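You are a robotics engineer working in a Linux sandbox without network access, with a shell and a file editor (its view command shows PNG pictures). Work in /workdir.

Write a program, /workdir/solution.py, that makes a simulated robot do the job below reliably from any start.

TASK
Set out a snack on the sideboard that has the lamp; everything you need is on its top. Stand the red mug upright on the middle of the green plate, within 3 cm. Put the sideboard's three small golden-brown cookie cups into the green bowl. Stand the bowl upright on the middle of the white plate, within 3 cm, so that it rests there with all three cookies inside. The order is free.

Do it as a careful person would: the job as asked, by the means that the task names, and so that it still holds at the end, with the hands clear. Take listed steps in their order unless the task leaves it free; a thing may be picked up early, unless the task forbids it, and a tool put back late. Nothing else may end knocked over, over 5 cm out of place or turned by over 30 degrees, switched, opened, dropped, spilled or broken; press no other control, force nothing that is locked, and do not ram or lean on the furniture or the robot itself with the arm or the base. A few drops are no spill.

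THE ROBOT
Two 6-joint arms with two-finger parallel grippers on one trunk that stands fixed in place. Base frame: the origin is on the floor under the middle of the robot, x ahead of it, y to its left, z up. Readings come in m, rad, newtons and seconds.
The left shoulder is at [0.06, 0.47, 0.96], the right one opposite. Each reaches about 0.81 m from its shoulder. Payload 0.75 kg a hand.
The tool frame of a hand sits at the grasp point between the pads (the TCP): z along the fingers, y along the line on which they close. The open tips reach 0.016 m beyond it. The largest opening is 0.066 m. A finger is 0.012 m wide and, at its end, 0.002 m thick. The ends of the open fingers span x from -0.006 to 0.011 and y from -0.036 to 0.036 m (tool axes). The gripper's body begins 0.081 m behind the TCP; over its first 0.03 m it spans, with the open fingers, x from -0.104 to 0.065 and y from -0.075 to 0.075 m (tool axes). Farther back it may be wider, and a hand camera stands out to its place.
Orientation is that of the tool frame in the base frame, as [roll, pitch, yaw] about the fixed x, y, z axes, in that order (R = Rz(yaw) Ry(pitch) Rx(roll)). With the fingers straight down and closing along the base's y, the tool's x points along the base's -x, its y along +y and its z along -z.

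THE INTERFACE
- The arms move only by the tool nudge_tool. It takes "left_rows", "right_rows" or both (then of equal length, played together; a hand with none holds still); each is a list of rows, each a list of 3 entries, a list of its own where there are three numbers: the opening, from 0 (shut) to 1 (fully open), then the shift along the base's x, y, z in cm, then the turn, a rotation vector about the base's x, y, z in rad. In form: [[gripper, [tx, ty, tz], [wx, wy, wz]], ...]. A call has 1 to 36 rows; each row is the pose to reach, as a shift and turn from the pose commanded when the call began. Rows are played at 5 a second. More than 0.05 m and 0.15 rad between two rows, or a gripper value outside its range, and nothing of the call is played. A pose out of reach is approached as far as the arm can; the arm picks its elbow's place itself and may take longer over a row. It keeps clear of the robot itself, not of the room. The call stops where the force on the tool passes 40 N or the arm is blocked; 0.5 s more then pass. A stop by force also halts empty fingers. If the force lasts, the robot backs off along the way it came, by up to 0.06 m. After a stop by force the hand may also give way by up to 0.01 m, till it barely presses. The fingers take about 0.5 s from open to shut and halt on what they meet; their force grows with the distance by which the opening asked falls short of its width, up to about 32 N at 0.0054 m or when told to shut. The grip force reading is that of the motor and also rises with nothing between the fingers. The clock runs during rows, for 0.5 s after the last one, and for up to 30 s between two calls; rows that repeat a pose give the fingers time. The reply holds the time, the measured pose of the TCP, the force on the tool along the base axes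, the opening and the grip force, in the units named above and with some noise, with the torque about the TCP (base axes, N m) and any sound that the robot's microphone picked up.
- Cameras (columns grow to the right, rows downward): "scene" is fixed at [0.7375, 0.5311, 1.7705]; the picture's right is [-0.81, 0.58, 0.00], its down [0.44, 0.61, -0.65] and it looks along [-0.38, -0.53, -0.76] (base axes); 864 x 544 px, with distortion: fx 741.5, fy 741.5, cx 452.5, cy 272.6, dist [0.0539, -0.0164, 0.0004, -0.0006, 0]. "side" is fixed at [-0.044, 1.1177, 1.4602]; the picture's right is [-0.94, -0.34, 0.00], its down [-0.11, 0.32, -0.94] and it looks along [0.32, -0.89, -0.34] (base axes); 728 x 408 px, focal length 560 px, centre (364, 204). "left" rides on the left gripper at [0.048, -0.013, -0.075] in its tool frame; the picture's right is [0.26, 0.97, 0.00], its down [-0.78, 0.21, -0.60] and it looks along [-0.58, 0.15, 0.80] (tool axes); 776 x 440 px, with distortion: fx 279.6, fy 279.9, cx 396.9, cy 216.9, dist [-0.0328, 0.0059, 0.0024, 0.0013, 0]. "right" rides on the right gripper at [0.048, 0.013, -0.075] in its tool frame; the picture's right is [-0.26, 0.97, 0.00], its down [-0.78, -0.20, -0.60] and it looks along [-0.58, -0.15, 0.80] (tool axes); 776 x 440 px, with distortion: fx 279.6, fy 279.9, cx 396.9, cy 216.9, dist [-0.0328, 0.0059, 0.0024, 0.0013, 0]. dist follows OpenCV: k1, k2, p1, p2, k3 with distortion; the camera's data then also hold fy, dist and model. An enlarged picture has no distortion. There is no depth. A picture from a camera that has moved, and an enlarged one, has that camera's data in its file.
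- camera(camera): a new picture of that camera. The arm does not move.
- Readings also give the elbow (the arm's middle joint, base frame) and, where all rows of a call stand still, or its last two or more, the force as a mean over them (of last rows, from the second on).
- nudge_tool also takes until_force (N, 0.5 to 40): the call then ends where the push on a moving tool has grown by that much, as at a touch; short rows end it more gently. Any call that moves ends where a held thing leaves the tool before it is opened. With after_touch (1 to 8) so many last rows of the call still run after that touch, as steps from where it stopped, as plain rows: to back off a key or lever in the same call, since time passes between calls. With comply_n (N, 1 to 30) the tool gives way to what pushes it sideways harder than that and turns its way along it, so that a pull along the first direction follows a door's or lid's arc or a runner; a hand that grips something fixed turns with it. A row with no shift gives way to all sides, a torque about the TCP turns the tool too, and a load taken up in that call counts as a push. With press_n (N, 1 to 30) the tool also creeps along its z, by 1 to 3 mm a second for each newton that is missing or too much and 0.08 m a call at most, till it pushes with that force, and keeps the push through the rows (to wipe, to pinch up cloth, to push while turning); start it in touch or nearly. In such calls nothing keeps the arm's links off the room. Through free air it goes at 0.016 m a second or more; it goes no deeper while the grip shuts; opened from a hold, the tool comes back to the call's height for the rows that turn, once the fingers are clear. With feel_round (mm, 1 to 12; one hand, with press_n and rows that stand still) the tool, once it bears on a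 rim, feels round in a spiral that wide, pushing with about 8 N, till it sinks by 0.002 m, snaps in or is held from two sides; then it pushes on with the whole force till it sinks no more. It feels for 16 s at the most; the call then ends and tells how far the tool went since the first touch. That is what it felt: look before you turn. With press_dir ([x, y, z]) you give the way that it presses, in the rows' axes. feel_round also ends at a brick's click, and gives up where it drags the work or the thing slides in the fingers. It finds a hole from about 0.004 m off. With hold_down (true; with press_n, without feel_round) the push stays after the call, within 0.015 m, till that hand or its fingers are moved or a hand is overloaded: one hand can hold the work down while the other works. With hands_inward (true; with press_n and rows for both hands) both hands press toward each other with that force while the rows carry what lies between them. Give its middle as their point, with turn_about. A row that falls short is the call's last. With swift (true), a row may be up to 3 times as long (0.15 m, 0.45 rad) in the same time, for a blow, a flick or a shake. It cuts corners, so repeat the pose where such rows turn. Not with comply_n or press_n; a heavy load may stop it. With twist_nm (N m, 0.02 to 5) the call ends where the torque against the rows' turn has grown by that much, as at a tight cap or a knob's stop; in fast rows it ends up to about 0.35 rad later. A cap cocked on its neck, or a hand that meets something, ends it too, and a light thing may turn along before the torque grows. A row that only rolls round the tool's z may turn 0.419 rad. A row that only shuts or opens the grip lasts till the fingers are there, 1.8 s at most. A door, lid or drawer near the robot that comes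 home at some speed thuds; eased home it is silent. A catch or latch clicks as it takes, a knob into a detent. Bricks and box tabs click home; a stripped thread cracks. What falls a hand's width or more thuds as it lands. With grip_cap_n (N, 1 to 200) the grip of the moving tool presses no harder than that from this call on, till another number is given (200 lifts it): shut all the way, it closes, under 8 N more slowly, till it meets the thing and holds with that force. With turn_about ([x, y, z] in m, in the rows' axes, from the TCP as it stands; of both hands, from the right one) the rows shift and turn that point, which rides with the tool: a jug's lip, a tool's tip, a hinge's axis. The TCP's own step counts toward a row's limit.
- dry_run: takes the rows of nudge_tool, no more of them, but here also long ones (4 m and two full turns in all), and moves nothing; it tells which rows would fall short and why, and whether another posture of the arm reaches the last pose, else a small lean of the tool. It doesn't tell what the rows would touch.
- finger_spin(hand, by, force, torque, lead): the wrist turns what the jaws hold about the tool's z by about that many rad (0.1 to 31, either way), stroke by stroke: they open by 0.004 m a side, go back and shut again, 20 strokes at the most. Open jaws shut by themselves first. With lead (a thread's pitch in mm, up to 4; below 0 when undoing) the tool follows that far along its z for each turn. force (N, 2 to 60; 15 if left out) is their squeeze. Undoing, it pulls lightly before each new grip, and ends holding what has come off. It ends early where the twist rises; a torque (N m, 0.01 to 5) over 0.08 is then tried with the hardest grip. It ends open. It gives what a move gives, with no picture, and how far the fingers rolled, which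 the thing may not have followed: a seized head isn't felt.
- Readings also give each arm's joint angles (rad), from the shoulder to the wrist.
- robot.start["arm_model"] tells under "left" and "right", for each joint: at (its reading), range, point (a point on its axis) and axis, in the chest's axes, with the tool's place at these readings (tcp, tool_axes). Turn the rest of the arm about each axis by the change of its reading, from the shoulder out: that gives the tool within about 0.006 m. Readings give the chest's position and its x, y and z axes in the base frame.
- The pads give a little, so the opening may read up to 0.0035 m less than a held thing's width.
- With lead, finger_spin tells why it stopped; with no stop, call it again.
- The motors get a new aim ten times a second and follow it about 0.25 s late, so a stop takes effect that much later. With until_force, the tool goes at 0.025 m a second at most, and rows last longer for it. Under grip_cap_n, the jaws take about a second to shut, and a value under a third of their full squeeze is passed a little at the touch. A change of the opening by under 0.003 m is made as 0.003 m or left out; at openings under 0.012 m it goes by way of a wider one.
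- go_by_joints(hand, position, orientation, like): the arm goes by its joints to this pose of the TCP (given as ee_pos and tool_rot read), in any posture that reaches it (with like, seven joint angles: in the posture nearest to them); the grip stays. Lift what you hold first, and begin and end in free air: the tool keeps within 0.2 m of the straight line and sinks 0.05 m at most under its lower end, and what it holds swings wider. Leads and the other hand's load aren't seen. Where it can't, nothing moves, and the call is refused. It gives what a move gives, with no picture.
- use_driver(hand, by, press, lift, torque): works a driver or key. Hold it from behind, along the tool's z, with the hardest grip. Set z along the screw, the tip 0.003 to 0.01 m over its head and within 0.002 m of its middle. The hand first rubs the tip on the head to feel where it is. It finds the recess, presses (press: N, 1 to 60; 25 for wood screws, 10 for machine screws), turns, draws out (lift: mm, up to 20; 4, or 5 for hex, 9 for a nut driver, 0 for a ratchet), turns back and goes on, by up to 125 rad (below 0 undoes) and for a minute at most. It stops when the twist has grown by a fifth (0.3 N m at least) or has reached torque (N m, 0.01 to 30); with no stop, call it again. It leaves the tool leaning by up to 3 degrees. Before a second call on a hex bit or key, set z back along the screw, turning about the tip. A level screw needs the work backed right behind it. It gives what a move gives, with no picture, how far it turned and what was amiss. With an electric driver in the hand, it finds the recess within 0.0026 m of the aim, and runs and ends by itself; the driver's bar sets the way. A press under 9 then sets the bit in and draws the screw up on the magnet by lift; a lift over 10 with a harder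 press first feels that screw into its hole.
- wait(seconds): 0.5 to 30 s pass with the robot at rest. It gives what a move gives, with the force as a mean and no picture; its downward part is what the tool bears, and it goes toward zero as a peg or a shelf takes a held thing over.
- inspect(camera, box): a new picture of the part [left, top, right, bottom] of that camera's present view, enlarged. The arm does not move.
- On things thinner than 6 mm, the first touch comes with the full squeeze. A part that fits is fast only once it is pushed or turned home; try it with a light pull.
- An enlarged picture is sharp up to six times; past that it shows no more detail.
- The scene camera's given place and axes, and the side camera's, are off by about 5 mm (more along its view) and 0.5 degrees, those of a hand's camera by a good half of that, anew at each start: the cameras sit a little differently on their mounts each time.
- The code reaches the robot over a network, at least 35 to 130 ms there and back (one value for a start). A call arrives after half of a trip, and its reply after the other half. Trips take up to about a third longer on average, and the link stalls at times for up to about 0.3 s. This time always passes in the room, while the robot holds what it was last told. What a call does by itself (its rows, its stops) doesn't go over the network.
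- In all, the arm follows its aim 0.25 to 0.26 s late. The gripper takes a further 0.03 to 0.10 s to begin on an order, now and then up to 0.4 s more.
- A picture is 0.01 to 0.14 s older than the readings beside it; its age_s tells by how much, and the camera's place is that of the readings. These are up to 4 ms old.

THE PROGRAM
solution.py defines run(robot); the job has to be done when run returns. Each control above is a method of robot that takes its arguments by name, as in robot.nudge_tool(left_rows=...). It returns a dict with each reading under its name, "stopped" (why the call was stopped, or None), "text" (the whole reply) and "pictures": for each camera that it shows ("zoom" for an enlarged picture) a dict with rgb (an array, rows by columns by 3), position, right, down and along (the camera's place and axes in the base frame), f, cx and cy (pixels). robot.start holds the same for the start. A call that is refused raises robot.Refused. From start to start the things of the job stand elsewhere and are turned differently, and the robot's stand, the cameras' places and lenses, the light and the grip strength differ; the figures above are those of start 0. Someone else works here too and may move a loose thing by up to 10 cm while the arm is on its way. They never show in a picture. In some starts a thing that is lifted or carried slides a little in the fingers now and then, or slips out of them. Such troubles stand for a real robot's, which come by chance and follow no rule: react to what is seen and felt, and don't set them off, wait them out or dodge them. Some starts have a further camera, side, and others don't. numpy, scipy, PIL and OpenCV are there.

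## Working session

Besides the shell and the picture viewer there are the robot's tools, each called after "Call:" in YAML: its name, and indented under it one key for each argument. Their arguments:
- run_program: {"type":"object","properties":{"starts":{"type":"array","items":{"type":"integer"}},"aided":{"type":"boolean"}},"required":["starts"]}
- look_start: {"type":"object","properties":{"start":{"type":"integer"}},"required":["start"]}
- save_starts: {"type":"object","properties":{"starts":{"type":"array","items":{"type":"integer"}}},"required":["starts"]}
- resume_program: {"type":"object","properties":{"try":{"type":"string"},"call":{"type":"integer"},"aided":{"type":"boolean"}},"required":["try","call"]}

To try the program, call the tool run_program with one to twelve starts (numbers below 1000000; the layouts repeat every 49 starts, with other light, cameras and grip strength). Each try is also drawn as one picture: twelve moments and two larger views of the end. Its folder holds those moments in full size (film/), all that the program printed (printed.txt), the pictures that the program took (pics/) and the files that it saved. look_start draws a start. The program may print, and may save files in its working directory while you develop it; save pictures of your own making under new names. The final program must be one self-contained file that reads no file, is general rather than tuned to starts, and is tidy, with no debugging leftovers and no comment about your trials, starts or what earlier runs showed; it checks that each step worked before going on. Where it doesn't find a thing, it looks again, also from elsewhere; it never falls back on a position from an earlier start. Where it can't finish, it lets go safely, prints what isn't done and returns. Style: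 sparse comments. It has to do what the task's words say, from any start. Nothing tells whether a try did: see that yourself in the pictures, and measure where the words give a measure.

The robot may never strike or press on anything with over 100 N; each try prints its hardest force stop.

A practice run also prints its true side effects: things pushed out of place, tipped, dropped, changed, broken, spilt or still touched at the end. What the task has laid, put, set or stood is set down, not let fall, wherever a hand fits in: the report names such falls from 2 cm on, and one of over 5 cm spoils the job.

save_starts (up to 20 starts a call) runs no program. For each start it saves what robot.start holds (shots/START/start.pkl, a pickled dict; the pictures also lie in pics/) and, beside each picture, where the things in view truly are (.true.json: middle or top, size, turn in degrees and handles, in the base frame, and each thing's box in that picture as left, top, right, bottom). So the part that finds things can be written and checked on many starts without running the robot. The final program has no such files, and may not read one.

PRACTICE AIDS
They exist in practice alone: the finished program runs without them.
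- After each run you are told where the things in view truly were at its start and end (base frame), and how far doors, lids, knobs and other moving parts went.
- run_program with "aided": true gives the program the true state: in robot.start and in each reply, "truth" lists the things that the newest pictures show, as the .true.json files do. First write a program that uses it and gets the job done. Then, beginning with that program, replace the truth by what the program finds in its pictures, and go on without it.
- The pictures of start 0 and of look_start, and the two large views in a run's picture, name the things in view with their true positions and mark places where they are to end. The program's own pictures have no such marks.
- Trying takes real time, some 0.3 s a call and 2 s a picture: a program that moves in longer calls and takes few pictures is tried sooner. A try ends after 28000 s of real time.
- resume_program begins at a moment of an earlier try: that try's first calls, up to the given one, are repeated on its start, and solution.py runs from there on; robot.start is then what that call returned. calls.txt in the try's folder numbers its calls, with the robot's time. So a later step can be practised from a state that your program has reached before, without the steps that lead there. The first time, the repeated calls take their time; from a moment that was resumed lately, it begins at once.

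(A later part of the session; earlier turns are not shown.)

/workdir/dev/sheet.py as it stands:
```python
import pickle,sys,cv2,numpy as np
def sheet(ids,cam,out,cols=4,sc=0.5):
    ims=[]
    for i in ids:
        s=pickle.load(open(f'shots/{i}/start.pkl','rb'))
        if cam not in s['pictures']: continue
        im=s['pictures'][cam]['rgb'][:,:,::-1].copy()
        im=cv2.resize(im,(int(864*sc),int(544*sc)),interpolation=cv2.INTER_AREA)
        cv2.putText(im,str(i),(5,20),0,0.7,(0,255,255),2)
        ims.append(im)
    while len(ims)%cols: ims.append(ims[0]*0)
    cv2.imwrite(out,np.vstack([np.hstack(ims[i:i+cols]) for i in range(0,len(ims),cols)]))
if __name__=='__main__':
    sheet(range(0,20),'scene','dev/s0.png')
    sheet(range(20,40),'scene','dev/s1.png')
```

View /workdir/dev/t.png

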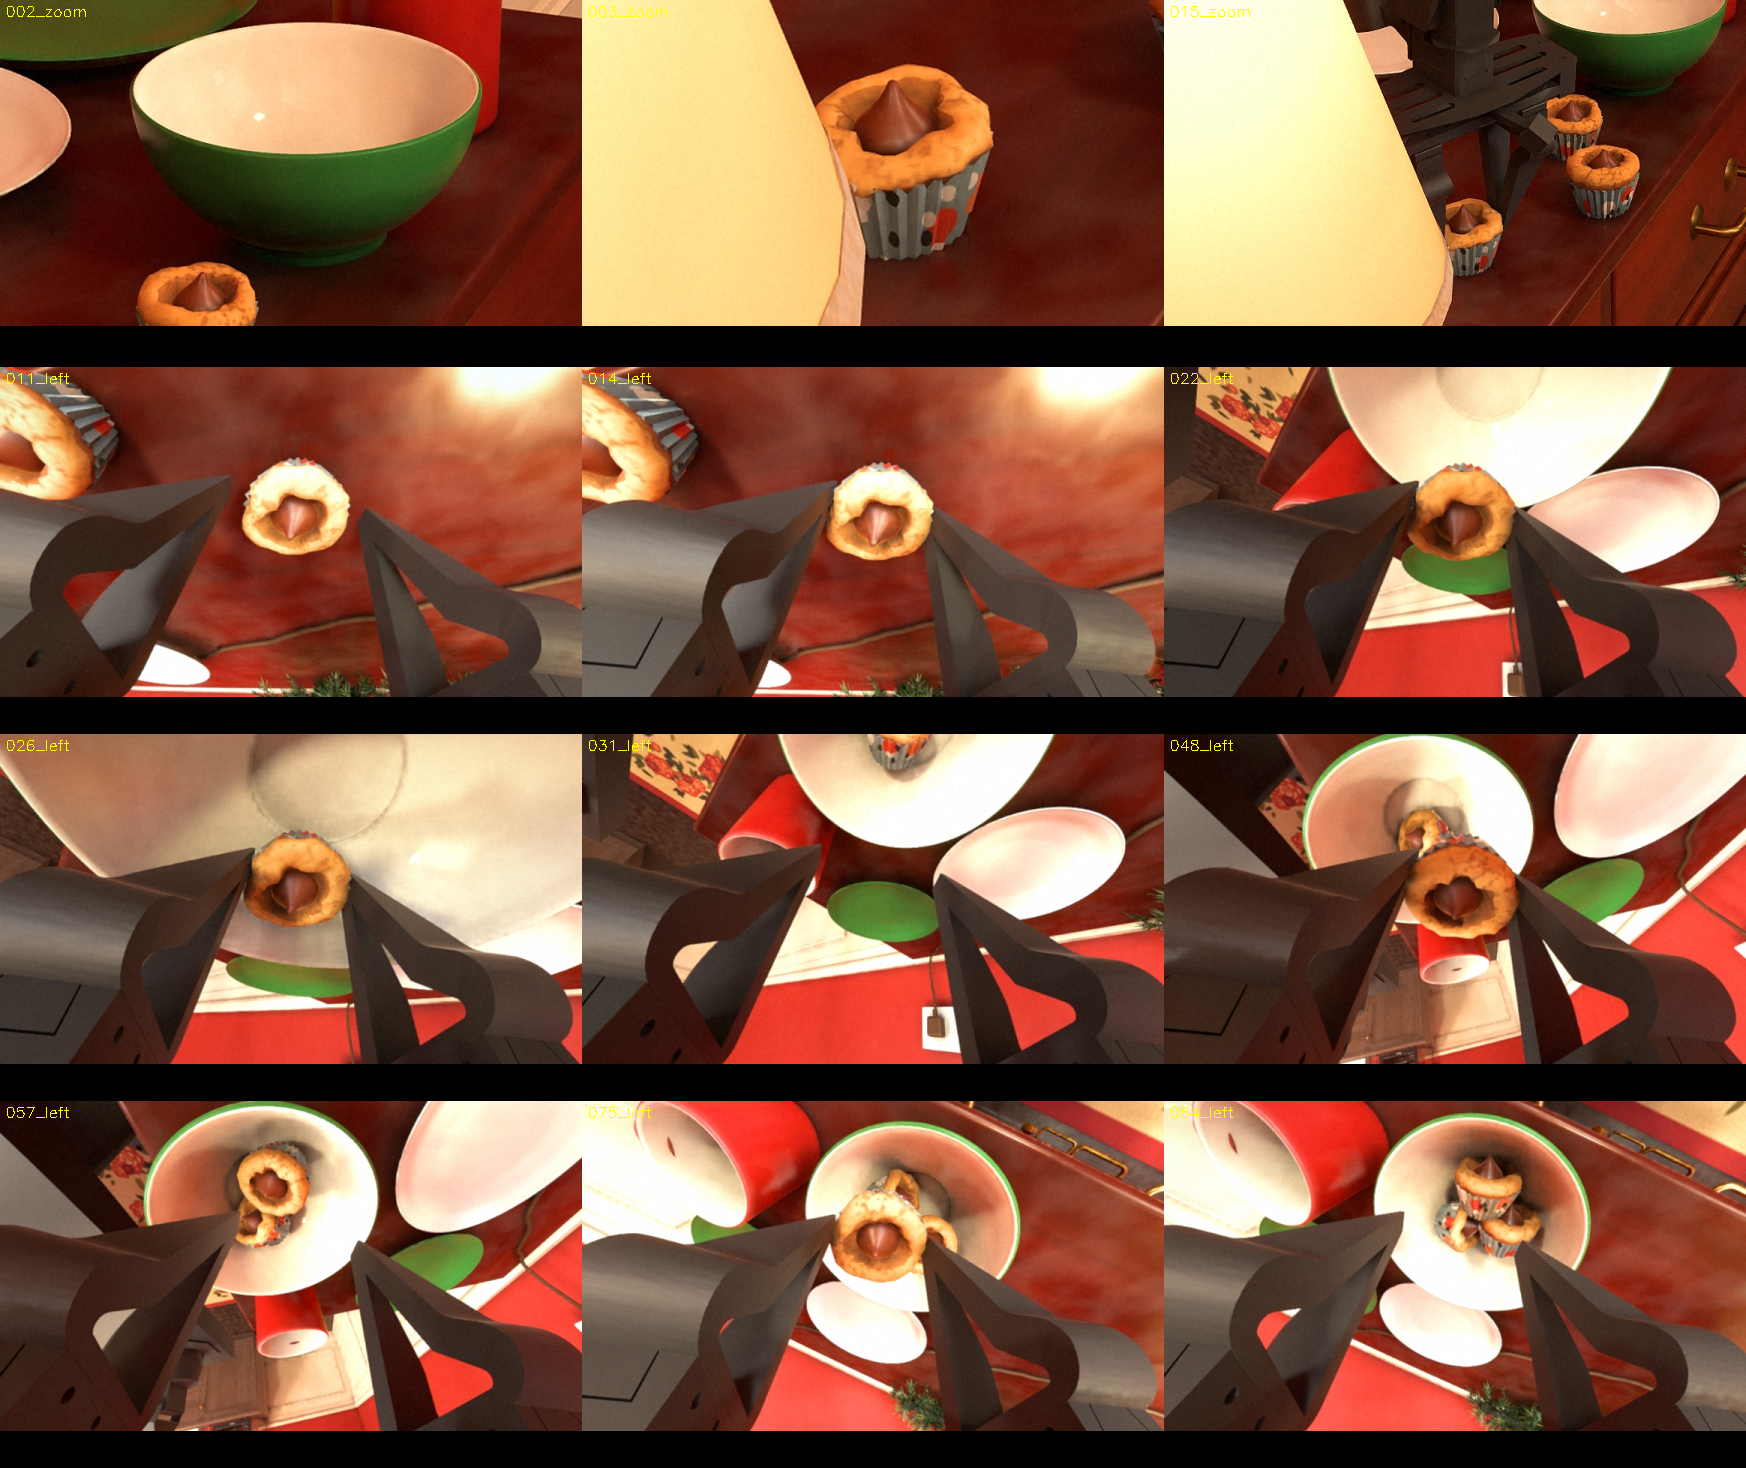

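View /workdir/dev/t2.png

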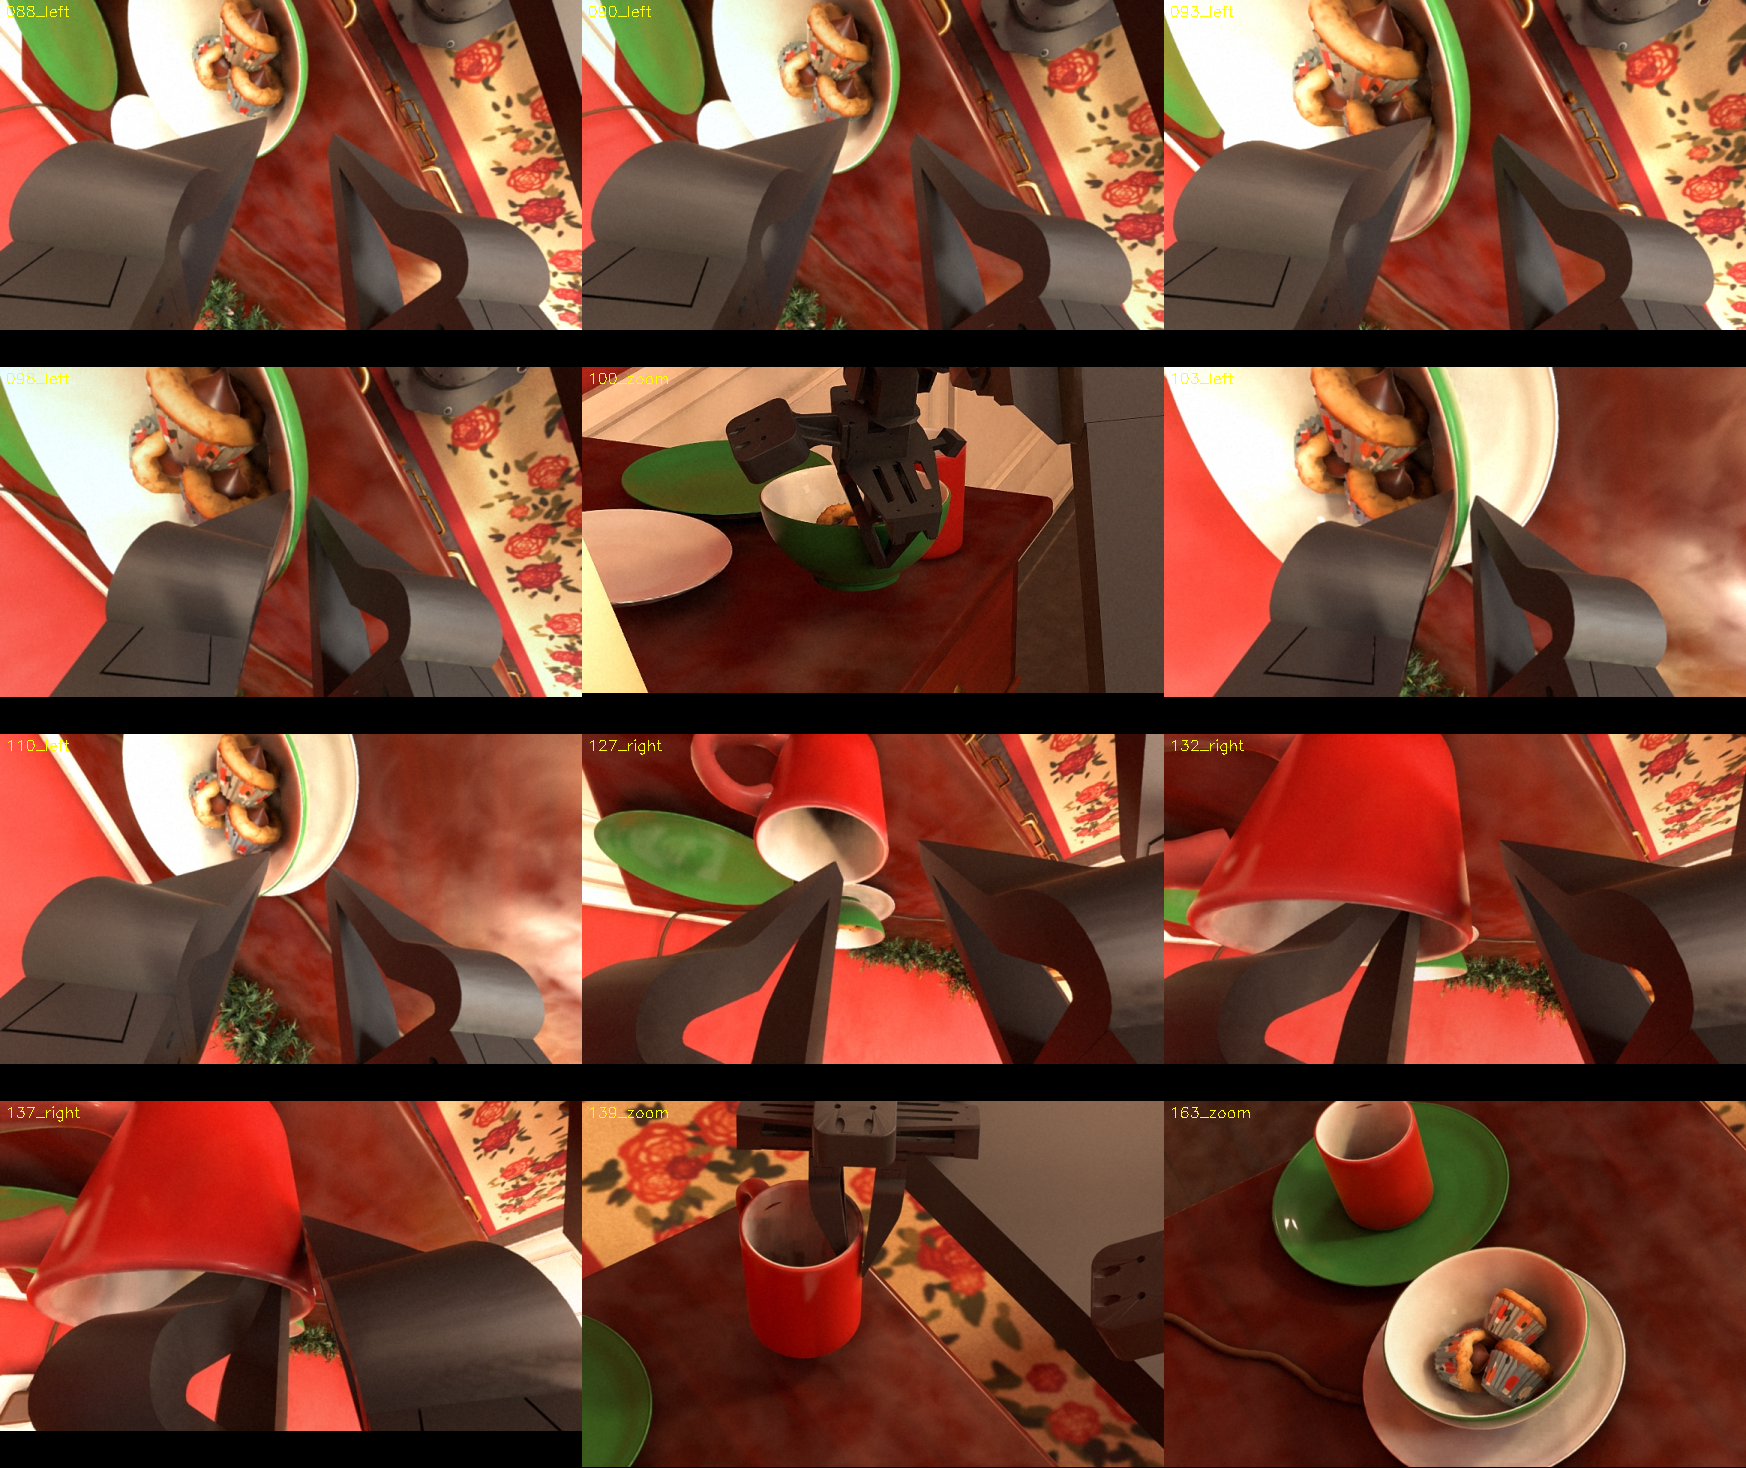

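```bash
cd /workdir; cat > dev/kin.py <<'E'
import numpy as np
from scipy.spatial.transform import Rotation as Rot
L1,L2,L3=0.3059,0.300,0.1997
SH={'left':np.array([0.06,0.47,0.96]),'right':np.array([0.06,-0.47,0.96])}
def Rx(a): return Rot.from_euler('x',a).as_matrix()
def Ry(a): return Rot.from_euler('y',a).as_matrix()
def Rz(a): return Rot.from_euler('z',a).as_matrix()
M=Ry(np.pi/2)   # tool z along link x
def ik(h,p,R):
    w=p-L3*R[:,2]-SH[h]; yaw=np.arctan2(w[1],w[0]); d=min(np.linalg.norm(w),L1+L2-1e-4)
    el=np.arctan2(w[2],np.hypot(w[0],w[1]))
    a=np.arccos((L1*L1+d*d-L2*L2)/(2*L1*d)); b=np.pi-np.arccos((L1*L1+L2*L2-d*d)/(2*L1*L2))
    sh=-(el+a)
    W=(Rz(yaw)@Ry(sh+b)).T@R@M.T
    return np.r_[yaw,sh,b,Rot.from_matrix(W).as_euler('XYX')]
def fk(h,q):
    A=Rz(q[0]); B=A@Ry(q[1]); C=B@Ry(q[2]); D=C@Rx(q[3]); E=D@Ry(q[4]); F=E@Rx(q[5])
    e=SH[h]+L1*B[:,0]; w=e+L2*C[:,0]; p=w+L3*F[:,0]
    ax=np.array([[0,0,1.],A[:,1],A[:,1],C[:,0],D[:,1],E[:,0]]); pt=np.array([SH[h],SH[h],e,w,w,w])
    J=np.hstack([np.cross(ax,p-pt),ax])
    return p,F@M,J
def pose(r,h): return np.array(r[h+'_ee_pos']), Rot.from_euler('xyz',r[h+'_tool_rot']).as_matrix()
E
cat > solution.py <<'E'
import numpy as np, pickle, time
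from scipy.spatial.transform import Rotation as Rot
E
cat dev/kin.py >> solution.py
cat >> solution.py <<'E'
def run(robot):
    LOG=[]; rng=np.random.default_rng(1); r=robot.start
    for h in ('right','left'):
        cp,cR=pose(r,h)
        def go(p,R,step=0.03,hold=0):
            nonlocal r,cp,cR
            d=p-cp; w=Rot.from_matrix(R@cR.T).as_rotvec()
            n=int(max(2,np.ceil(np.linalg.norm(d)/step),np.ceil(np.linalg.norm(w)/0.1)))
            rows=[[1.0,list(d*100*(i+1)/n),list(w*(i+1)/n)] for i in range(n)]
            rows+=[rows[-1]]*hold
            r=robot.nudge_tool(**{h+'_rows':rows}); cp,cR=p,R
            LOG.append((h,p,R,r))
            if r['stopped']: print(r['stopped']); cp,cR=pose(r,h)
        sg=1 if h=='left' else -1
        for i in range(14):
            p=np.array([rng.uniform(0.3,0.55),sg*rng.uniform(0.05,0.25),rng.uniform(1.07,1.10)])
            az=np.arctan2(p[1]-SH[h][1],p[0]-SH[h][0]); roll=rng.uniform(-1.2,1.2)
            for t in np.arange(0,1,0.05):
                R=Rz(az)@Ry(-t)@Rz(roll)@Ry(np.pi)
                if np.linalg.norm(p-L3*R[:,2]-SH[h])<0.565: break
            go(p,R)
            for k in range(3):
                p=p+rng.uniform(-1,1,3)*[0.01,0.01,0.012]
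                go(p,R,0.01,hold=2*(k==2))
        go(np.array([0.3,sg*0.4,1.15]),Ry(np.pi)) if h=='right' else 0
    print(robot.dry_run(left_rows=[[1.0,[0,0,1],[0,0,0]]])['text'])
    pickle.dump((robot.start,LOG),open('log.pkl','wb'))
E
```

```text
(no output)
```

Call:
run_program:
  starts: [3,5,9]

```text
start 3: the program ran to its end; ended at 194 s after 114 calls; force stops 0; side effects: none; picture: runs/006_start3/film.png
truly, at the start (base frame, m): mug middle [0.376, -0.187, 0.947], turned -90.0 degrees; side plate middle [0.55, -0.135, 0.91], turned -90.0 degrees; cookie cup middle [0.342, 0.184, 0.92], turned -77.0 degrees; cereal bowl middle [0.335, 0.013, 0.934], turned 61.0 degrees; cookie cup middle [0.39, 0.288, 0.921], turned 36.0 degrees; cookie cup middle [0.346, 0.377, 0.92], turned 26.0 degrees; side plate middle [0.56, 0.07, 0.911], turned -90.0 degrees; table lamp cord middle [0.597, 0.178, 0.913]; lamp knob middle [0.349, 0.564, 0.985], turned to 90.0 degrees (shut 0.0, open 90.0)
truly, at the end (base frame, m): mug middle [0.376, -0.187, 0.947], turned -90.0 degrees; side plate middle [0.55, -0.135, 0.91], turned -90.0 degrees; cookie cup middle [0.342, 0.184, 0.92], turned -77.0 degrees; cereal bowl middle [0.335, 0.013, 0.934], turned 61.0 degrees; cookie cup middle [0.39, 0.288, 0.921], turned 36.0 degrees; cookie cup middle [0.346, 0.377, 0.92], turned 26.0 degrees; side plate middle [0.56, 0.07, 0.911], turned -90.0 degrees; table lamp cord middle [0.597, 0.178, 0.913]; right sideboard drawer middle [0.472, 0.016, 0.761], slid to 0.0 (shut 0.0, open 0.34); table lamp plug middle [0.805, -0.17, 1.06], turned -90.0 degrees
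truly, parts that move: lamp knob turns from 0 (shut) to 90 (open) degrees: 90 at the start, 90 to 90 on the way, 90 at the end; right sideboard drawer slides from 0 (shut) to 340 (open) mm: 0 at the start, 0 to 0 on the way, 0 at the end
every row is in reach

start 5: the program ran to its end; ended at 188 s after 114 calls; force stops 0; side effects: none; picture: runs/006_start5/film.png
truly, at the start (base frame, m): mug middle [0.324, -0.122, 0.947], turned -90.0 degrees; side plate middle [0.51, -0.148, 0.91], turned -178.0 degrees; cookie cup middle [0.308, 0.179, 0.92], turned -16.0 degrees; cereal bowl middle [0.38, 0.05, 0.934], turned -90.0 degrees; cookie cup middle [0.401, 0.176, 0.921], turned 58.0 degrees; cookie cup middle [0.343, 0.359, 0.92], turned 61.0 degrees; side plate middle [0.56, 0.07, 0.911], turned -90.0 degrees; table lamp cord middle [0.597, 0.178, 0.913]; lamp knob middle [0.349, 0.564, 0.985], turned to 90.0 degrees (shut 0.0, open 90.0)
truly, at the end (base frame, m): mug middle [0.324, -0.122, 0.947], turned -90.0 degrees; side plate middle [0.51, -0.148, 0.91], turned -178.0 degrees; cookie cup middle [0.308, 0.179, 0.92], turned -16.0 degrees; cereal bowl middle [0.38, 0.05, 0.934], turned -90.0 degrees; cookie cup middle [0.401, 0.176, 0.921], turned 58.0 degrees; cookie cup middle [0.343, 0.359, 0.92], turned 61.0 degrees; side plate middle [0.56, 0.07, 0.911], turned -90.0 degrees; table lamp cord middle [0.597, 0.178, 0.913]; right sideboard drawer middle [0.472, 0.016, 0.761], slid to 0.0 (shut 0.0, open 0.34); table lamp plug middle [0.805, -0.17, 1.06], turned -90.0 degrees
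truly, parts that move: lamp knob turns from 0 (shut) to 90 (open) degrees: 90 at the start, 90 to 90 on the way, 90 at the end; right sideboard drawer slides from 0 (shut) to 340 (open) mm: 0 at the start, 0 to 0 on the way, 0 at the end
every row is in reach

start 9: the program ran to its end; ended at 187 s after 114 calls; force stops 0; side effects: none; picture: runs/006_start9/film.png
truly, at the start (base frame, m): mug middle [0.397, -0.116, 0.947], turned -90.0 degrees; side plate middle [0.55, -0.135, 0.91], turned -90.0 degrees; cookie cup middle [0.291, 0.189, 0.92], turned 19.0 degrees; cereal bowl middle [0.38, 0.05, 0.934], turned -90.0 degrees; cookie cup middle [0.378, 0.238, 0.921], turned -67.0 degrees; cookie cup middle [0.299, 0.293, 0.92], turned -18.0 degrees; side plate middle [0.56, 0.07, 0.911], turned -90.0 degrees; table lamp cord middle [0.597, 0.178, 0.913]; lamp knob middle [0.349, 0.564, 0.985], turned to 90.0 degrees (shut 0.0, open 90.0)
truly, at the end (base frame, m): mug middle [0.397, -0.116, 0.947], turned -90.0 degrees; side plate middle [0.55, -0.135, 0.91], turned -90.0 degrees; cookie cup middle [0.291, 0.189, 0.92], turned 19.0 degrees; cereal bowl middle [0.38, 0.05, 0.934], turned -90.0 degrees; cookie cup middle [0.378, 0.238, 0.921], turned -67.0 degrees; cookie cup middle [0.299, 0.293, 0.92], turned -18.0 degrees; side plate middle [0.56, 0.07, 0.911], turned -90.0 degrees; table lamp cord middle [0.597, 0.178, 0.913]; right sideboard drawer middle [0.472, 0.016, 0.761], slid to 0.0 (shut 0.0, open 0.34); table lamp plug middle [0.805, -0.17, 1.06], turned -90.0 degrees
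truly, parts that move: lamp knob turns from 0 (shut) to 90 (open) degrees: 90 at the start, 90 to 90 on the way, 90 at the end; right sideboard drawer slides from 0 (shut) to 340 (open) mm: 0 at the start, 0 to 0 on the way, 0 at the end
every row is in reach
```

```bash
cd /workdir; cat > dev/an1.py <<'E'
import sys; sys.path.insert(0,'dev')
from kin import *
import pickle, cv2
np.set_printoptions(precision=3,suppress=True,linewidth=200)
img=np.full((3*2*150+0,6*300,3),255,np.uint8)
for si,s in enumerate((3,5,9)):
    st,L=pickle.load(open(f'runs/006_start{s}/log.pkl','rb'))
    for hi,h in enumerate(('right','left')):
        E=[];T=[];DQ=[];Q=[];QR=[]; prev=ik(h,*pose(st,h))
        for hh,p,R,r in L:
            if hh!=h: continue
            qc=ik(h,p,R); qm=ik(h,*pose(r,h)); J=fk(h,qm)[2]
            E.append(qc-qm); T.append(J@np.r_[r[h+'_contact_force'],r[h+'_torque']]); DQ.append(qm-prev); prev=qm; Q.append(qm); QR.append(np.delete(r[h+'_joint angles'],2))
        E,T,DQ,Q,QR=map(np.array,(E,T,DQ,Q,QR))
        print(s,h,'mean e',E.mean(0)*1000,'half range',(E.max(0)-E.min(0))*500)
        for j in range(6):
            A=np.c_[T[:,j],np.ones(len(T))]; c=np.linalg.lstsq(A,E[:,j],rcond=None)[0]
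            print('   j',j,'slope mrad/Nm %.1f off %.1f res %.2f'%(c[0]*1000,c[1]*1000,np.std(A@c-E[:,j])*1000),'tau range',T[:,j].min().round(2),T[:,j].max().round(2), 'e|+',(np.median(E[DQ[:,j]>0.004,j])*1000).round(1),(np.std(E[DQ[:,j]>0.004,j])*1000).round(1),'e|-',(np.median(E[DQ[:,j]<-0.004,j])*1000).round(1),(np.std(E[DQ[:,j]<-0.004,j])*1000).round(1))
            o=np.array([j*300+150,(si*2+hi)*150+75])
            cv2.line(img,(o[0]-140,o[1]),(o[0]+140,o[1]),(200,200,200)); cv2.line(img,(o[0],o[1]-70),(o[0],o[1]+70),(200,200,200))
            for d,e in zip(DQ[:,j],E[:,j]): cv2.circle(img,(int(o[0]+np.clip(d*2500,-140,140)),int(o[1]-e*2000)),2,(255,0,0),-1)
cv2.imwrite('dev/t.png',img)
print(Q[:3],QR[:3])
E
python3 dev/an1.py
```

```text
3 right mean e [ -1.835 -12.236  -9.316   0.638   3.463  -3.331] half range [ 9.531 25.418 20.117 15.029 16.286 11.505]
   j 0 slope mrad/Nm -9.2 off -1.7 res 4.65 tau range -0.74 0.83 e|+ 4.6 4.2 e|- -7.9 3.9
   j 1 slope mrad/Nm 6.7 off -16.1 res 11.61 tau range -2.71 2.96 e|+ 2.7 2.0 e|- -30.8 12.0
   j 2 slope mrad/Nm -1.3 off -8.8 res 5.45 tau range -5.97 5.85 e|+ -1.7 6.7 e|- -14.9 5.0
   j 3 slope mrad/Nm 18.6 off 0.7 res 8.38 tau range -0.37 0.38 e|+ -7.5 12.1 e|- 6.2 5.6
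   j 4 slope mrad/Nm 0.3 off 3.5 res 5.38 tau range -4.72 4.34 e|+ 6.1 4.8 e|- 1.5 5.4
   j 5 slope mrad/Nm -66.0 off -2.8 res 5.36 tau range -0.1 0.09 e|+ 2.8 4.3 e|- -5.5 5.0
3 left mean e [-3.675 -3.096 -9.208  9.489 -2.714 -5.1  ] half range [ 8.933 31.167 36.363 20.362 30.97  17.593]
   j 0 slope mrad/Nm -4.5 off -3.2 res 4.25 tau range -0.83 0.87 e|+ -0.3 3.9 e|- -6.8 3.8
   j 1 slope mrad/Nm 3.8 off -5.1 res 13.95 tau range -3.32 3.92 e|+ 13.9 8.9 e|- -18.7 12.0
   j 2 slope mrad/Nm -1.8 off -7.9 res 16.94 tau range -6.82 7.37 e|+ -5.3 17.0 e|- -10.5 17.8
   j 3 slope mrad/Nm 3.9 off 9.4 res 10.10 tau range -0.41 0.37 e|+ -2.6 9.9 e|- 14.6 4.2
   j 4 slope mrad/Nm 0.6 off -3.1 res 18.15 tau range -5.7 5.38 e|+ 4.0 16.9 e|- -1.0 18.1
   j 5 slope mrad/Nm -51.6 off -5.4 res 6.83 tau range -0.1 0.08 e|+ -1.1 4.5 e|- -6.2 7.2
5 right mean e [ -1.714 -13.233  -7.863   0.031   1.513  -2.595] half range [ 9.41  25.662 19.652 14.879 12.267 13.198]
   j 0 slope mrad/Nm -5.3 off -1.6 res 4.50 tau range -0.93 0.86 e|+ 3.5 3.0 e|- -6.9 3.8
   j 1 slope mrad/Nm 5.5 off -17.1 res 12.83 tau range -2.99 3.96 e|+ 5.8 1.9 e|- -34.0 12.9
   j 2 slope mrad/Nm -1.7 off -6.8 res 5.52 tau range -7.49 7.54 e|+ 4.6 8.1 e|- -15.8 6.2
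   j 3 slope mrad/Nm 1.4 off 0.0 res 8.05 tau range -0.51 0.41 e|+ -6.7 11.1 e|- 5.8 6.0
   j 4 slope mrad/Nm 0.3 off 1.4 res 5.01 tau range -5.95 5.43 e|+ 4.4 4.0 e|- -2.5 4.1
   j 5 slope mrad/Nm -49.9 off -2.9 res 5.40 tau range -0.08 0.07 e|+ 2.0 4.5 e|- -5.5 3.7
5 left mean e [ -4.692  -1.341 -13.477   9.308   0.385  -4.341] half range [12.283 31.302 37.756 23.554 33.37  17.686]
   j 0 slope mrad/Nm -5.1 off -4.4 res 5.36 tau range -1.05 0.83 e|+ -2.7 4.8 e|- -7.2 5.2
   j 1 slope mrad/Nm 4.5 off -4.2 res 13.28 tau range -3.55 4.12 e|+ 12.3 9.9 e|- -16.2 13.6
   j 2 slope mrad/Nm -1.6 off -12.1 res 18.00 tau range -6.86 7.43 e|+ -6.4 17.0 e|- -14.6 19.8
   j 3 slope mrad/Nm 6.9 off 9.2 res 12.17 tau range -0.37 0.32 e|+ -4.3 11.9 e|- 18.3 4.9
   j 4 slope mrad/Nm 0.2 off 0.2 res 19.20 tau range -5.91 5.34 e|+ 9.0 19.3 e|- 3.2 17.4
   j 5 slope mrad/Nm -81.4 off -4.3 res 6.89 tau range -0.08 0.07 e|+ -3.9 4.2 e|- -5.1 7.0
9 right mean e [ -1.422 -12.199  -8.803   0.489   3.984  -2.317] half range [ 9.928 24.575 19.871 18.629 14.956 12.573]
   j 0 slope mrad/Nm -6.2 off -1.8 res 4.86 tau range -1.08 1.03 e|+ 3.5 3.9 e|- -6.8 3.5
   j 1 slope mrad/Nm 5.5 off -15.1 res 12.76 tau range -2.73 2.99 e|+ 4.1 2.7 e|- -30.2 10.4
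   j 2 slope mrad/Nm -1.4 off -8.3 res 6.53 tau range -6.22 6.19 e|+ -2.4 7.2 e|- -14.3 6.9
   j 3 slope mrad/Nm 10.2 off 0.8 res 8.71 tau range -0.44 0.42 e|+ -2.9 12.1 e|- 4.1 7.2
   j 4 slope mrad/Nm 0.5 off 3.9 res 6.25 tau range -4.98 4.44 e|+ 7.9 5.1 e|- 1.2 5.6
   j 5 slope mrad/Nm -32.0 off -2.0 res 5.50 tau range -0.06 0.08 e|+ 2.5 4.4 e|- -5.2 4.8
9 left mean e [-1.939 -4.371 -7.516  7.582 -4.364 -2.663] half range [ 8.795 32.517 31.099 18.234 25.921 15.482]
   j 0 slope mrad/Nm -3.5 off -1.4 res 3.80 tau range -0.61 1.02 e|+ -1.6 4.1 e|- -2.3 3.7
   j 1 slope mrad/Nm 4.0 off -6.4 res 14.46 tau range -3.25 3.84 e|+ 10.1 8.5 e|- -23.2 13.4
   j 2 slope mrad/Nm -1.3 off -6.5 res 14.82 tau range -6.93 7.16 e|+ -1.6 13.8 e|- -16.5 16.4
   j 3 slope mrad/Nm 2.7 off 7.5 res 9.81 tau range -0.33 0.35 e|+ -3.0 9.4 e|- 12.9 4.6
   j 4 slope mrad/Nm 0.1 off -4.4 res 13.68 tau range -5.93 5.3 e|+ 3.4 13.4 e|- -1.5 13.0
   j 5 slope mrad/Nm -76.1 off -2.8 res 5.68 tau range -0.08 0.09 e|+ -0.1 4.4 e|- -3.7 5.2
[[-0.685 -1.322  1.259 -0.012  1.634  0.468]
 [-0.676 -1.288  1.2   -0.013  1.663  0.481]
 [-0.658 -1.288  1.192 -0.015  1.672  0.496]] [[ 0.684  0.052  1.456  0.012  1.634 -0.469]
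 [ 0.675  0.086  1.396  0.014  1.663 -0.482]
 [ 0.658  0.087  1.386  0.014  1.674 -0.497]]
```

View /workdir/dev/t.png

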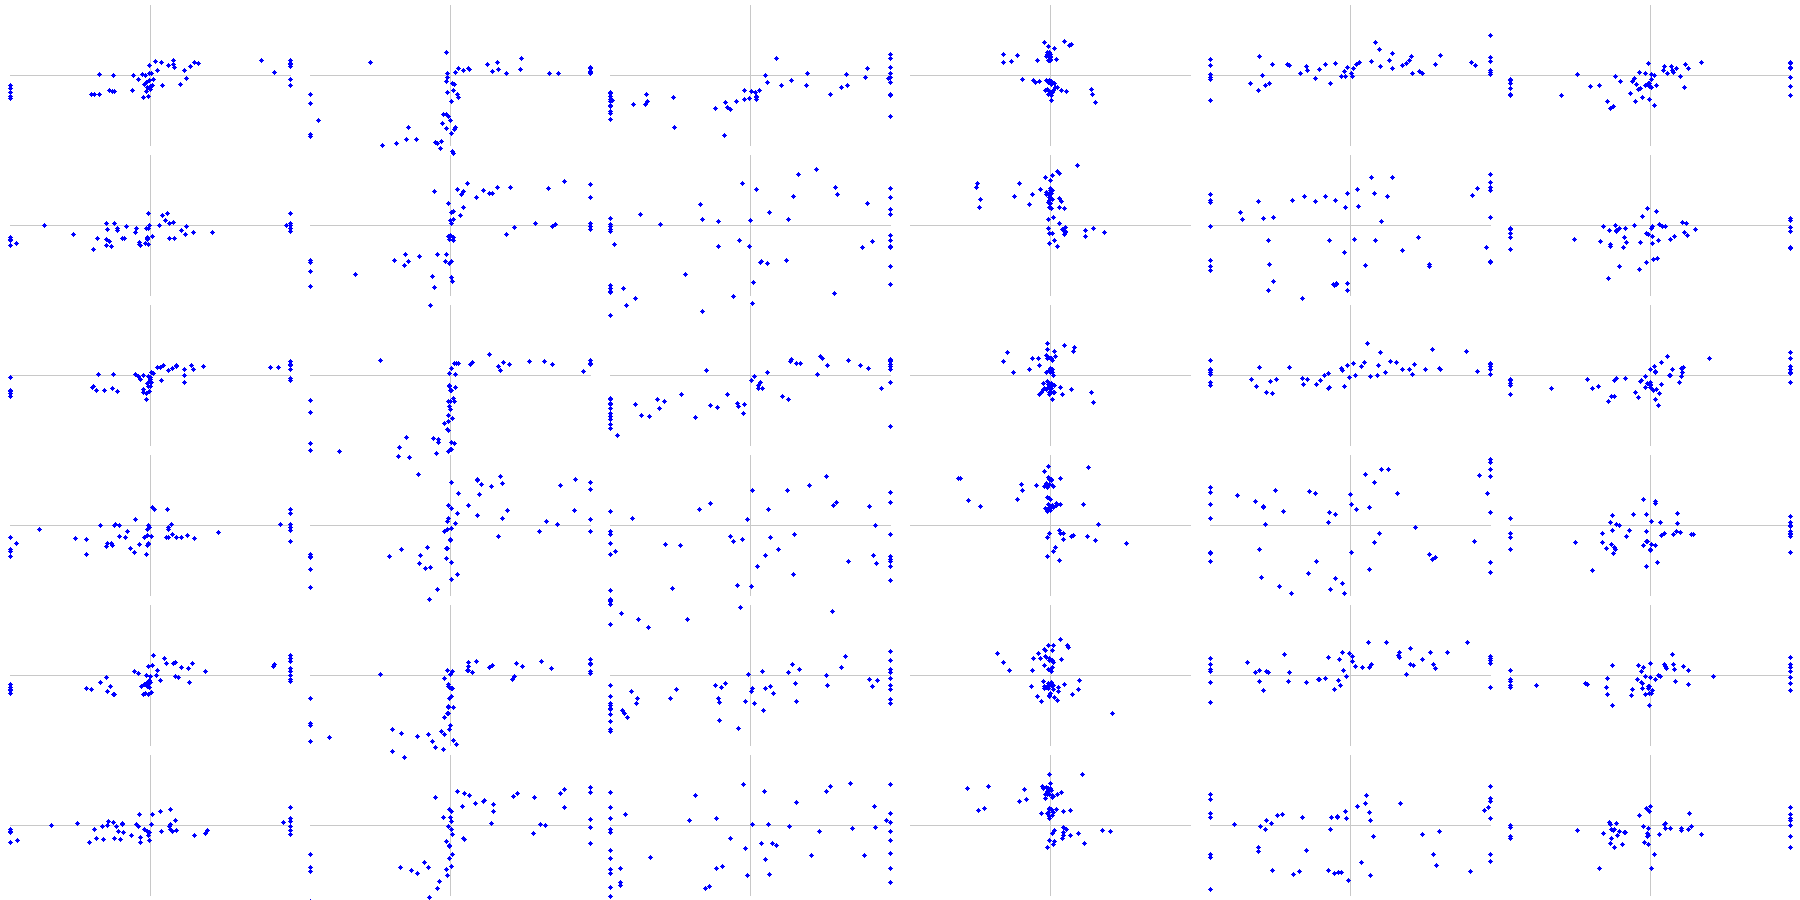

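```bash
cd /workdir; cat > dev/an2.py <<'E'
import sys; sys.path.insert(0,'dev')
from kin import *
from scipy.optimize import least_squares
import pickle, cv2
np.set_printoptions(precision=3,suppress=True,linewidth=200)
img=np.full((3*2*150+0,6*300,3),255,np.uint8)
for si,s in enumerate((3,5,9)):
    st,L=pickle.load(open(f'runs/006_start{s}/log.pkl','rb'))
    for hi,h in enumerate(('right','left')):
        D=[x for x in L if x[0]==h]
        Q=np.array([ik(h,*pose(r,h)) for _,_,_,r in D]); T=[]
        for (_,p,R,r),q in zip(D,Q):
            pp,RR,J=fk(h,q); F=np.array(r[h+'_contact_force']); Mm=np.array(r[h+'_torque'])
            T.append(J@np.r_[F,Mm+np.cross(-L3*RR[:,2],F)])
        T=np.array(T)
        def Es(x): return np.array([ik(h,p+x[:3],R@Rot.from_rotvec(x[3:6]).as_matrix()) for _,p,R,r in D])-Q
        def res(x):
            E=Es(x); out=[]
            for j in range(6):
                A=np.c_[T[:,j],np.ones(len(T))]; out.append(A@np.linalg.lstsq(A,E[:,j],rcond=None)[0]-E[:,j])
            return np.concatenate(out)
        x=least_squares(res,np.zeros(6),x_scale=0.01).x; E=Es(x)
        print(s,h,'cmd offset',x*1000, st[h+'_contact_force'])
        for j in range(6):
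            A=np.c_[T[:,j],np.ones(len(T))]; c=np.linalg.lstsq(A,E[:,j],rcond=None)[0]
            print('   j',j,'slope mrad/Nm %.1f off %.1f res %.2f'%(c[0]*1000,c[1]*1000,np.std(A@c-E[:,j])*1000),'tau range',T[:,j].min().round(2),T[:,j].max().round(2))
            o=np.array([j*300+150,(si*2+hi)*150+75])
            cv2.line(img,(o[0]-140,o[1]),(o[0]+140,o[1]),(200,200,200)); cv2.line(img,(o[0],o[1]-70),(o[0],o[1]+70),(200,200,200))
            for d,e in zip(T[:,j]/np.abs(T[:,j]).max(),E[:,j]): cv2.circle(img,(int(o[0]+d*130),int(o[1]-e*2000)),2,(255,0,0),-1)
cv2.imwrite('dev/t.png',img)
E
python3 dev/an2.py
```

```text
3 right cmd offset [ -0.899   1.251   3.997   1.606 -12.331 -14.651] [0.2, 0.8, 0.0]
   j 0 slope mrad/Nm -6.2 off 2.0 res 2.62 tau range -0.7 0.76
   j 1 slope mrad/Nm -7.0 off -12.6 res 3.44 tau range -2.25 3.8
   j 2 slope mrad/Nm -5.4 off -14.2 res 4.37 tau range -1.51 1.9
   j 3 slope mrad/Nm -7.5 off -0.8 res 2.00 tau range -0.12 0.12
   j 4 slope mrad/Nm -10.1 off 4.7 res 3.38 tau range -0.33 0.36
   j 5 slope mrad/Nm -78.2 off -13.1 res 3.86 tau range -0.1 0.09
3 left cmd offset [ -0.585   0.465   0.636  13.18  -12.913  67.726] [-0.9, 0.6, -0.7]
   j 0 slope mrad/Nm -6.3 off 1.2 res 2.40 tau range -0.87 0.76
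   j 1 slope mrad/Nm -6.9 off -13.6 res 4.20 tau range -2.6 3.66
   j 2 slope mrad/Nm -5.8 off 8.0 res 4.71 tau range -1.88 2.26
   j 3 slope mrad/Nm -25.0 off -0.9 res 1.70 tau range -0.13 0.13
   j 4 slope mrad/Nm -13.2 off -16.3 res 3.91 tau range -0.46 0.5
   j 5 slope mrad/Nm -86.0 off 66.6 res 3.76 tau range -0.1 0.08
5 right cmd offset [ -0.643   1.806  -0.023  -0.403 -10.204 104.994] [-0.7, -0.8, -0.1]
   j 0 slope mrad/Nm -5.2 off 2.3 res 2.25 tau range -0.82 0.69
   j 1 slope mrad/Nm -7.1 off -13.3 res 3.36 tau range -2.61 4.24
   j 2 slope mrad/Nm -5.7 off 0.4 res 4.59 tau range -1.83 2.53
   j 3 slope mrad/Nm -12.2 off -0.4 res 2.41 tau range -0.13 0.16
   j 4 slope mrad/Nm -11.3 off -8.8 res 3.54 tau range -0.4 0.4
   j 5 slope mrad/Nm -65.6 off 106.4 res 4.52 tau range -0.08 0.07
5 left cmd offset [ -0.45   -0.507  -1.576  13.202 -15.257  71.366] [0.2, -0.1, 0.7]
   j 0 slope mrad/Nm -6.7 off -1.5 res 2.36 tau range -0.87 0.77
   j 1 slope mrad/Nm -6.6 off -11.3 res 3.82 tau range -2.49 3.81
   j 2 slope mrad/Nm -5.3 off 11.3 res 4.88 tau range -1.95 2.34
   j 3 slope mrad/Nm -27.3 off -1.1 res 2.59 tau range -0.13 0.13
   j 4 slope mrad/Nm -16.0 off -22.5 res 3.84 tau range -0.37 0.4
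   j 5 slope mrad/Nm -76.1 off 70.0 res 4.40 tau range -0.08 0.07
9 right cmd offset [ -1.442  -1.191   6.745   0.287 -12.027  64.394] [0.4, 0.6, -1.0]
   j 0 slope mrad/Nm -5.4 off -1.6 res 2.70 tau range -0.87 0.96
   j 1 slope mrad/Nm -6.7 off -19.2 res 3.49 tau range -2.43 4.47
   j 2 slope mrad/Nm -5.5 off -14.2 res 6.00 tau range -1.5 1.9
   j 3 slope mrad/Nm -23.4 off 0.2 res 2.28 tau range -0.11 0.11
   j 4 slope mrad/Nm -12.7 off 11.9 res 4.42 tau range -0.42 0.43
   j 5 slope mrad/Nm -49.9 off 63.2 res 3.51 tau range -0.06 0.08
9 left cmd offset [ -1.244   1.236   6.661  10.549 -11.436 -63.076] [-0.2, -0.1, -0.1]
   j 0 slope mrad/Nm -4.9 off 2.3 res 1.81 tau range -0.61 0.89
   j 1 slope mrad/Nm -6.5 off -14.8 res 5.05 tau range -2.63 4.41
   j 2 slope mrad/Nm -4.9 off -12.4 res 6.94 tau range -1.66 2.21
   j 3 slope mrad/Nm -18.7 off -0.8 res 1.98 tau range -0.16 0.13
   j 4 slope mrad/Nm -11.7 off 3.6 res 4.71 tau range -0.35 0.37
   j 5 slope mrad/Nm -80.7 off -62.3 res 3.68 tau range -0.08 0.09
```

View /workdir/dev/t.png

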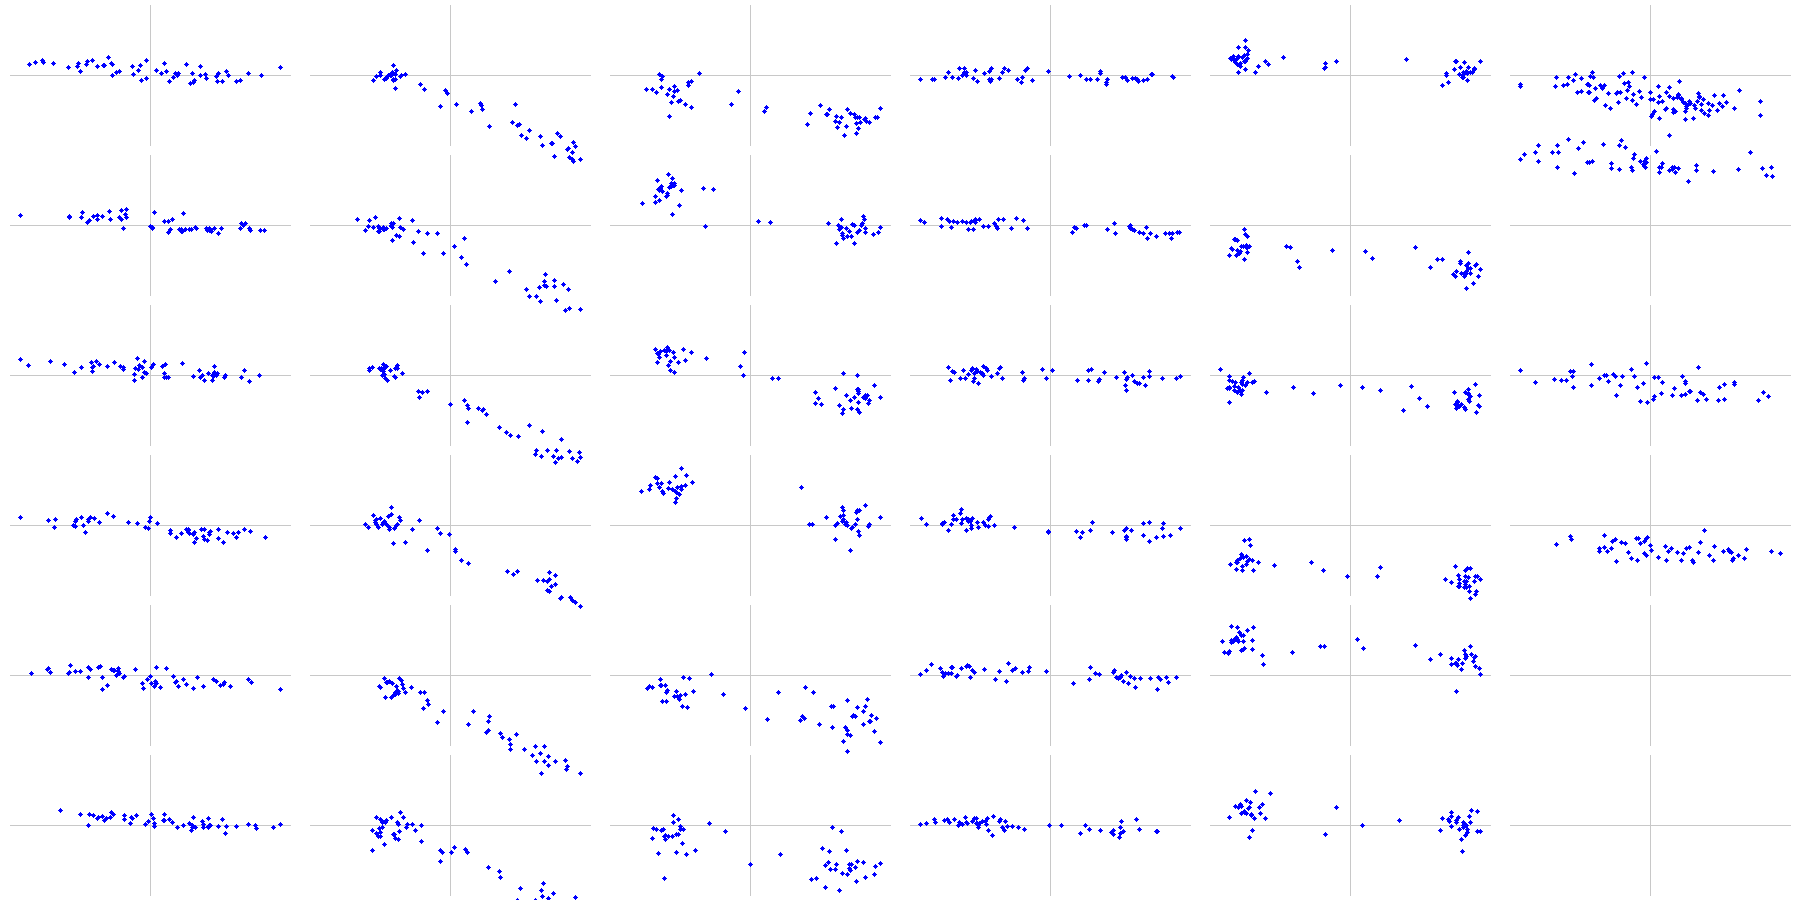

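```bash
cd /workdir; cat > dev/data.py <<'E'
import pickle,json,numpy as np
def truth_of(T):
    o={'cookies':[]}
    pl=[]
    for t in T:
        c=np.array(t['centre'],float)
        if t['name']=='cookie cup': o['cookies'].append(c)
        elif t['name']=='cereal bowl': o['bowl']=c
        elif t['name']=='mug':
            a=np.radians(t['yaw']); 
            hd=np.array(t['handles'][0])-c; hd[2]=0; hd/=np.linalg.norm(hd)
            o['mug']=c-0.019*hd; o['handle']=hd
        elif t['name']=='side plate': pl.append(c)
    pl.sort(key=lambda c:c[1])
    if len(pl)==2: o['green'],o['white']=pl
    return o
def load(i):
    s=pickle.load(open(f'/workdir/shots/{i}/start.pkl','rb')); th={}
    for c in s['pictures']:
        for t in json.load(open(f'/workdir/shots/{i}/pics/000_{c}.true.json'))['things']: th[(t['name'],tuple(t['centre']))]=t
    return s,truth_of(th.values())
E
python3 - <<'E'
import sys; sys.path.insert(0,'dev')
from sheet import sheet
sheet(range(0,20),'left','dev/s0.png')
sheet(range(20,40),'side','dev/s1.png')
E
```

```text
(no output)
```

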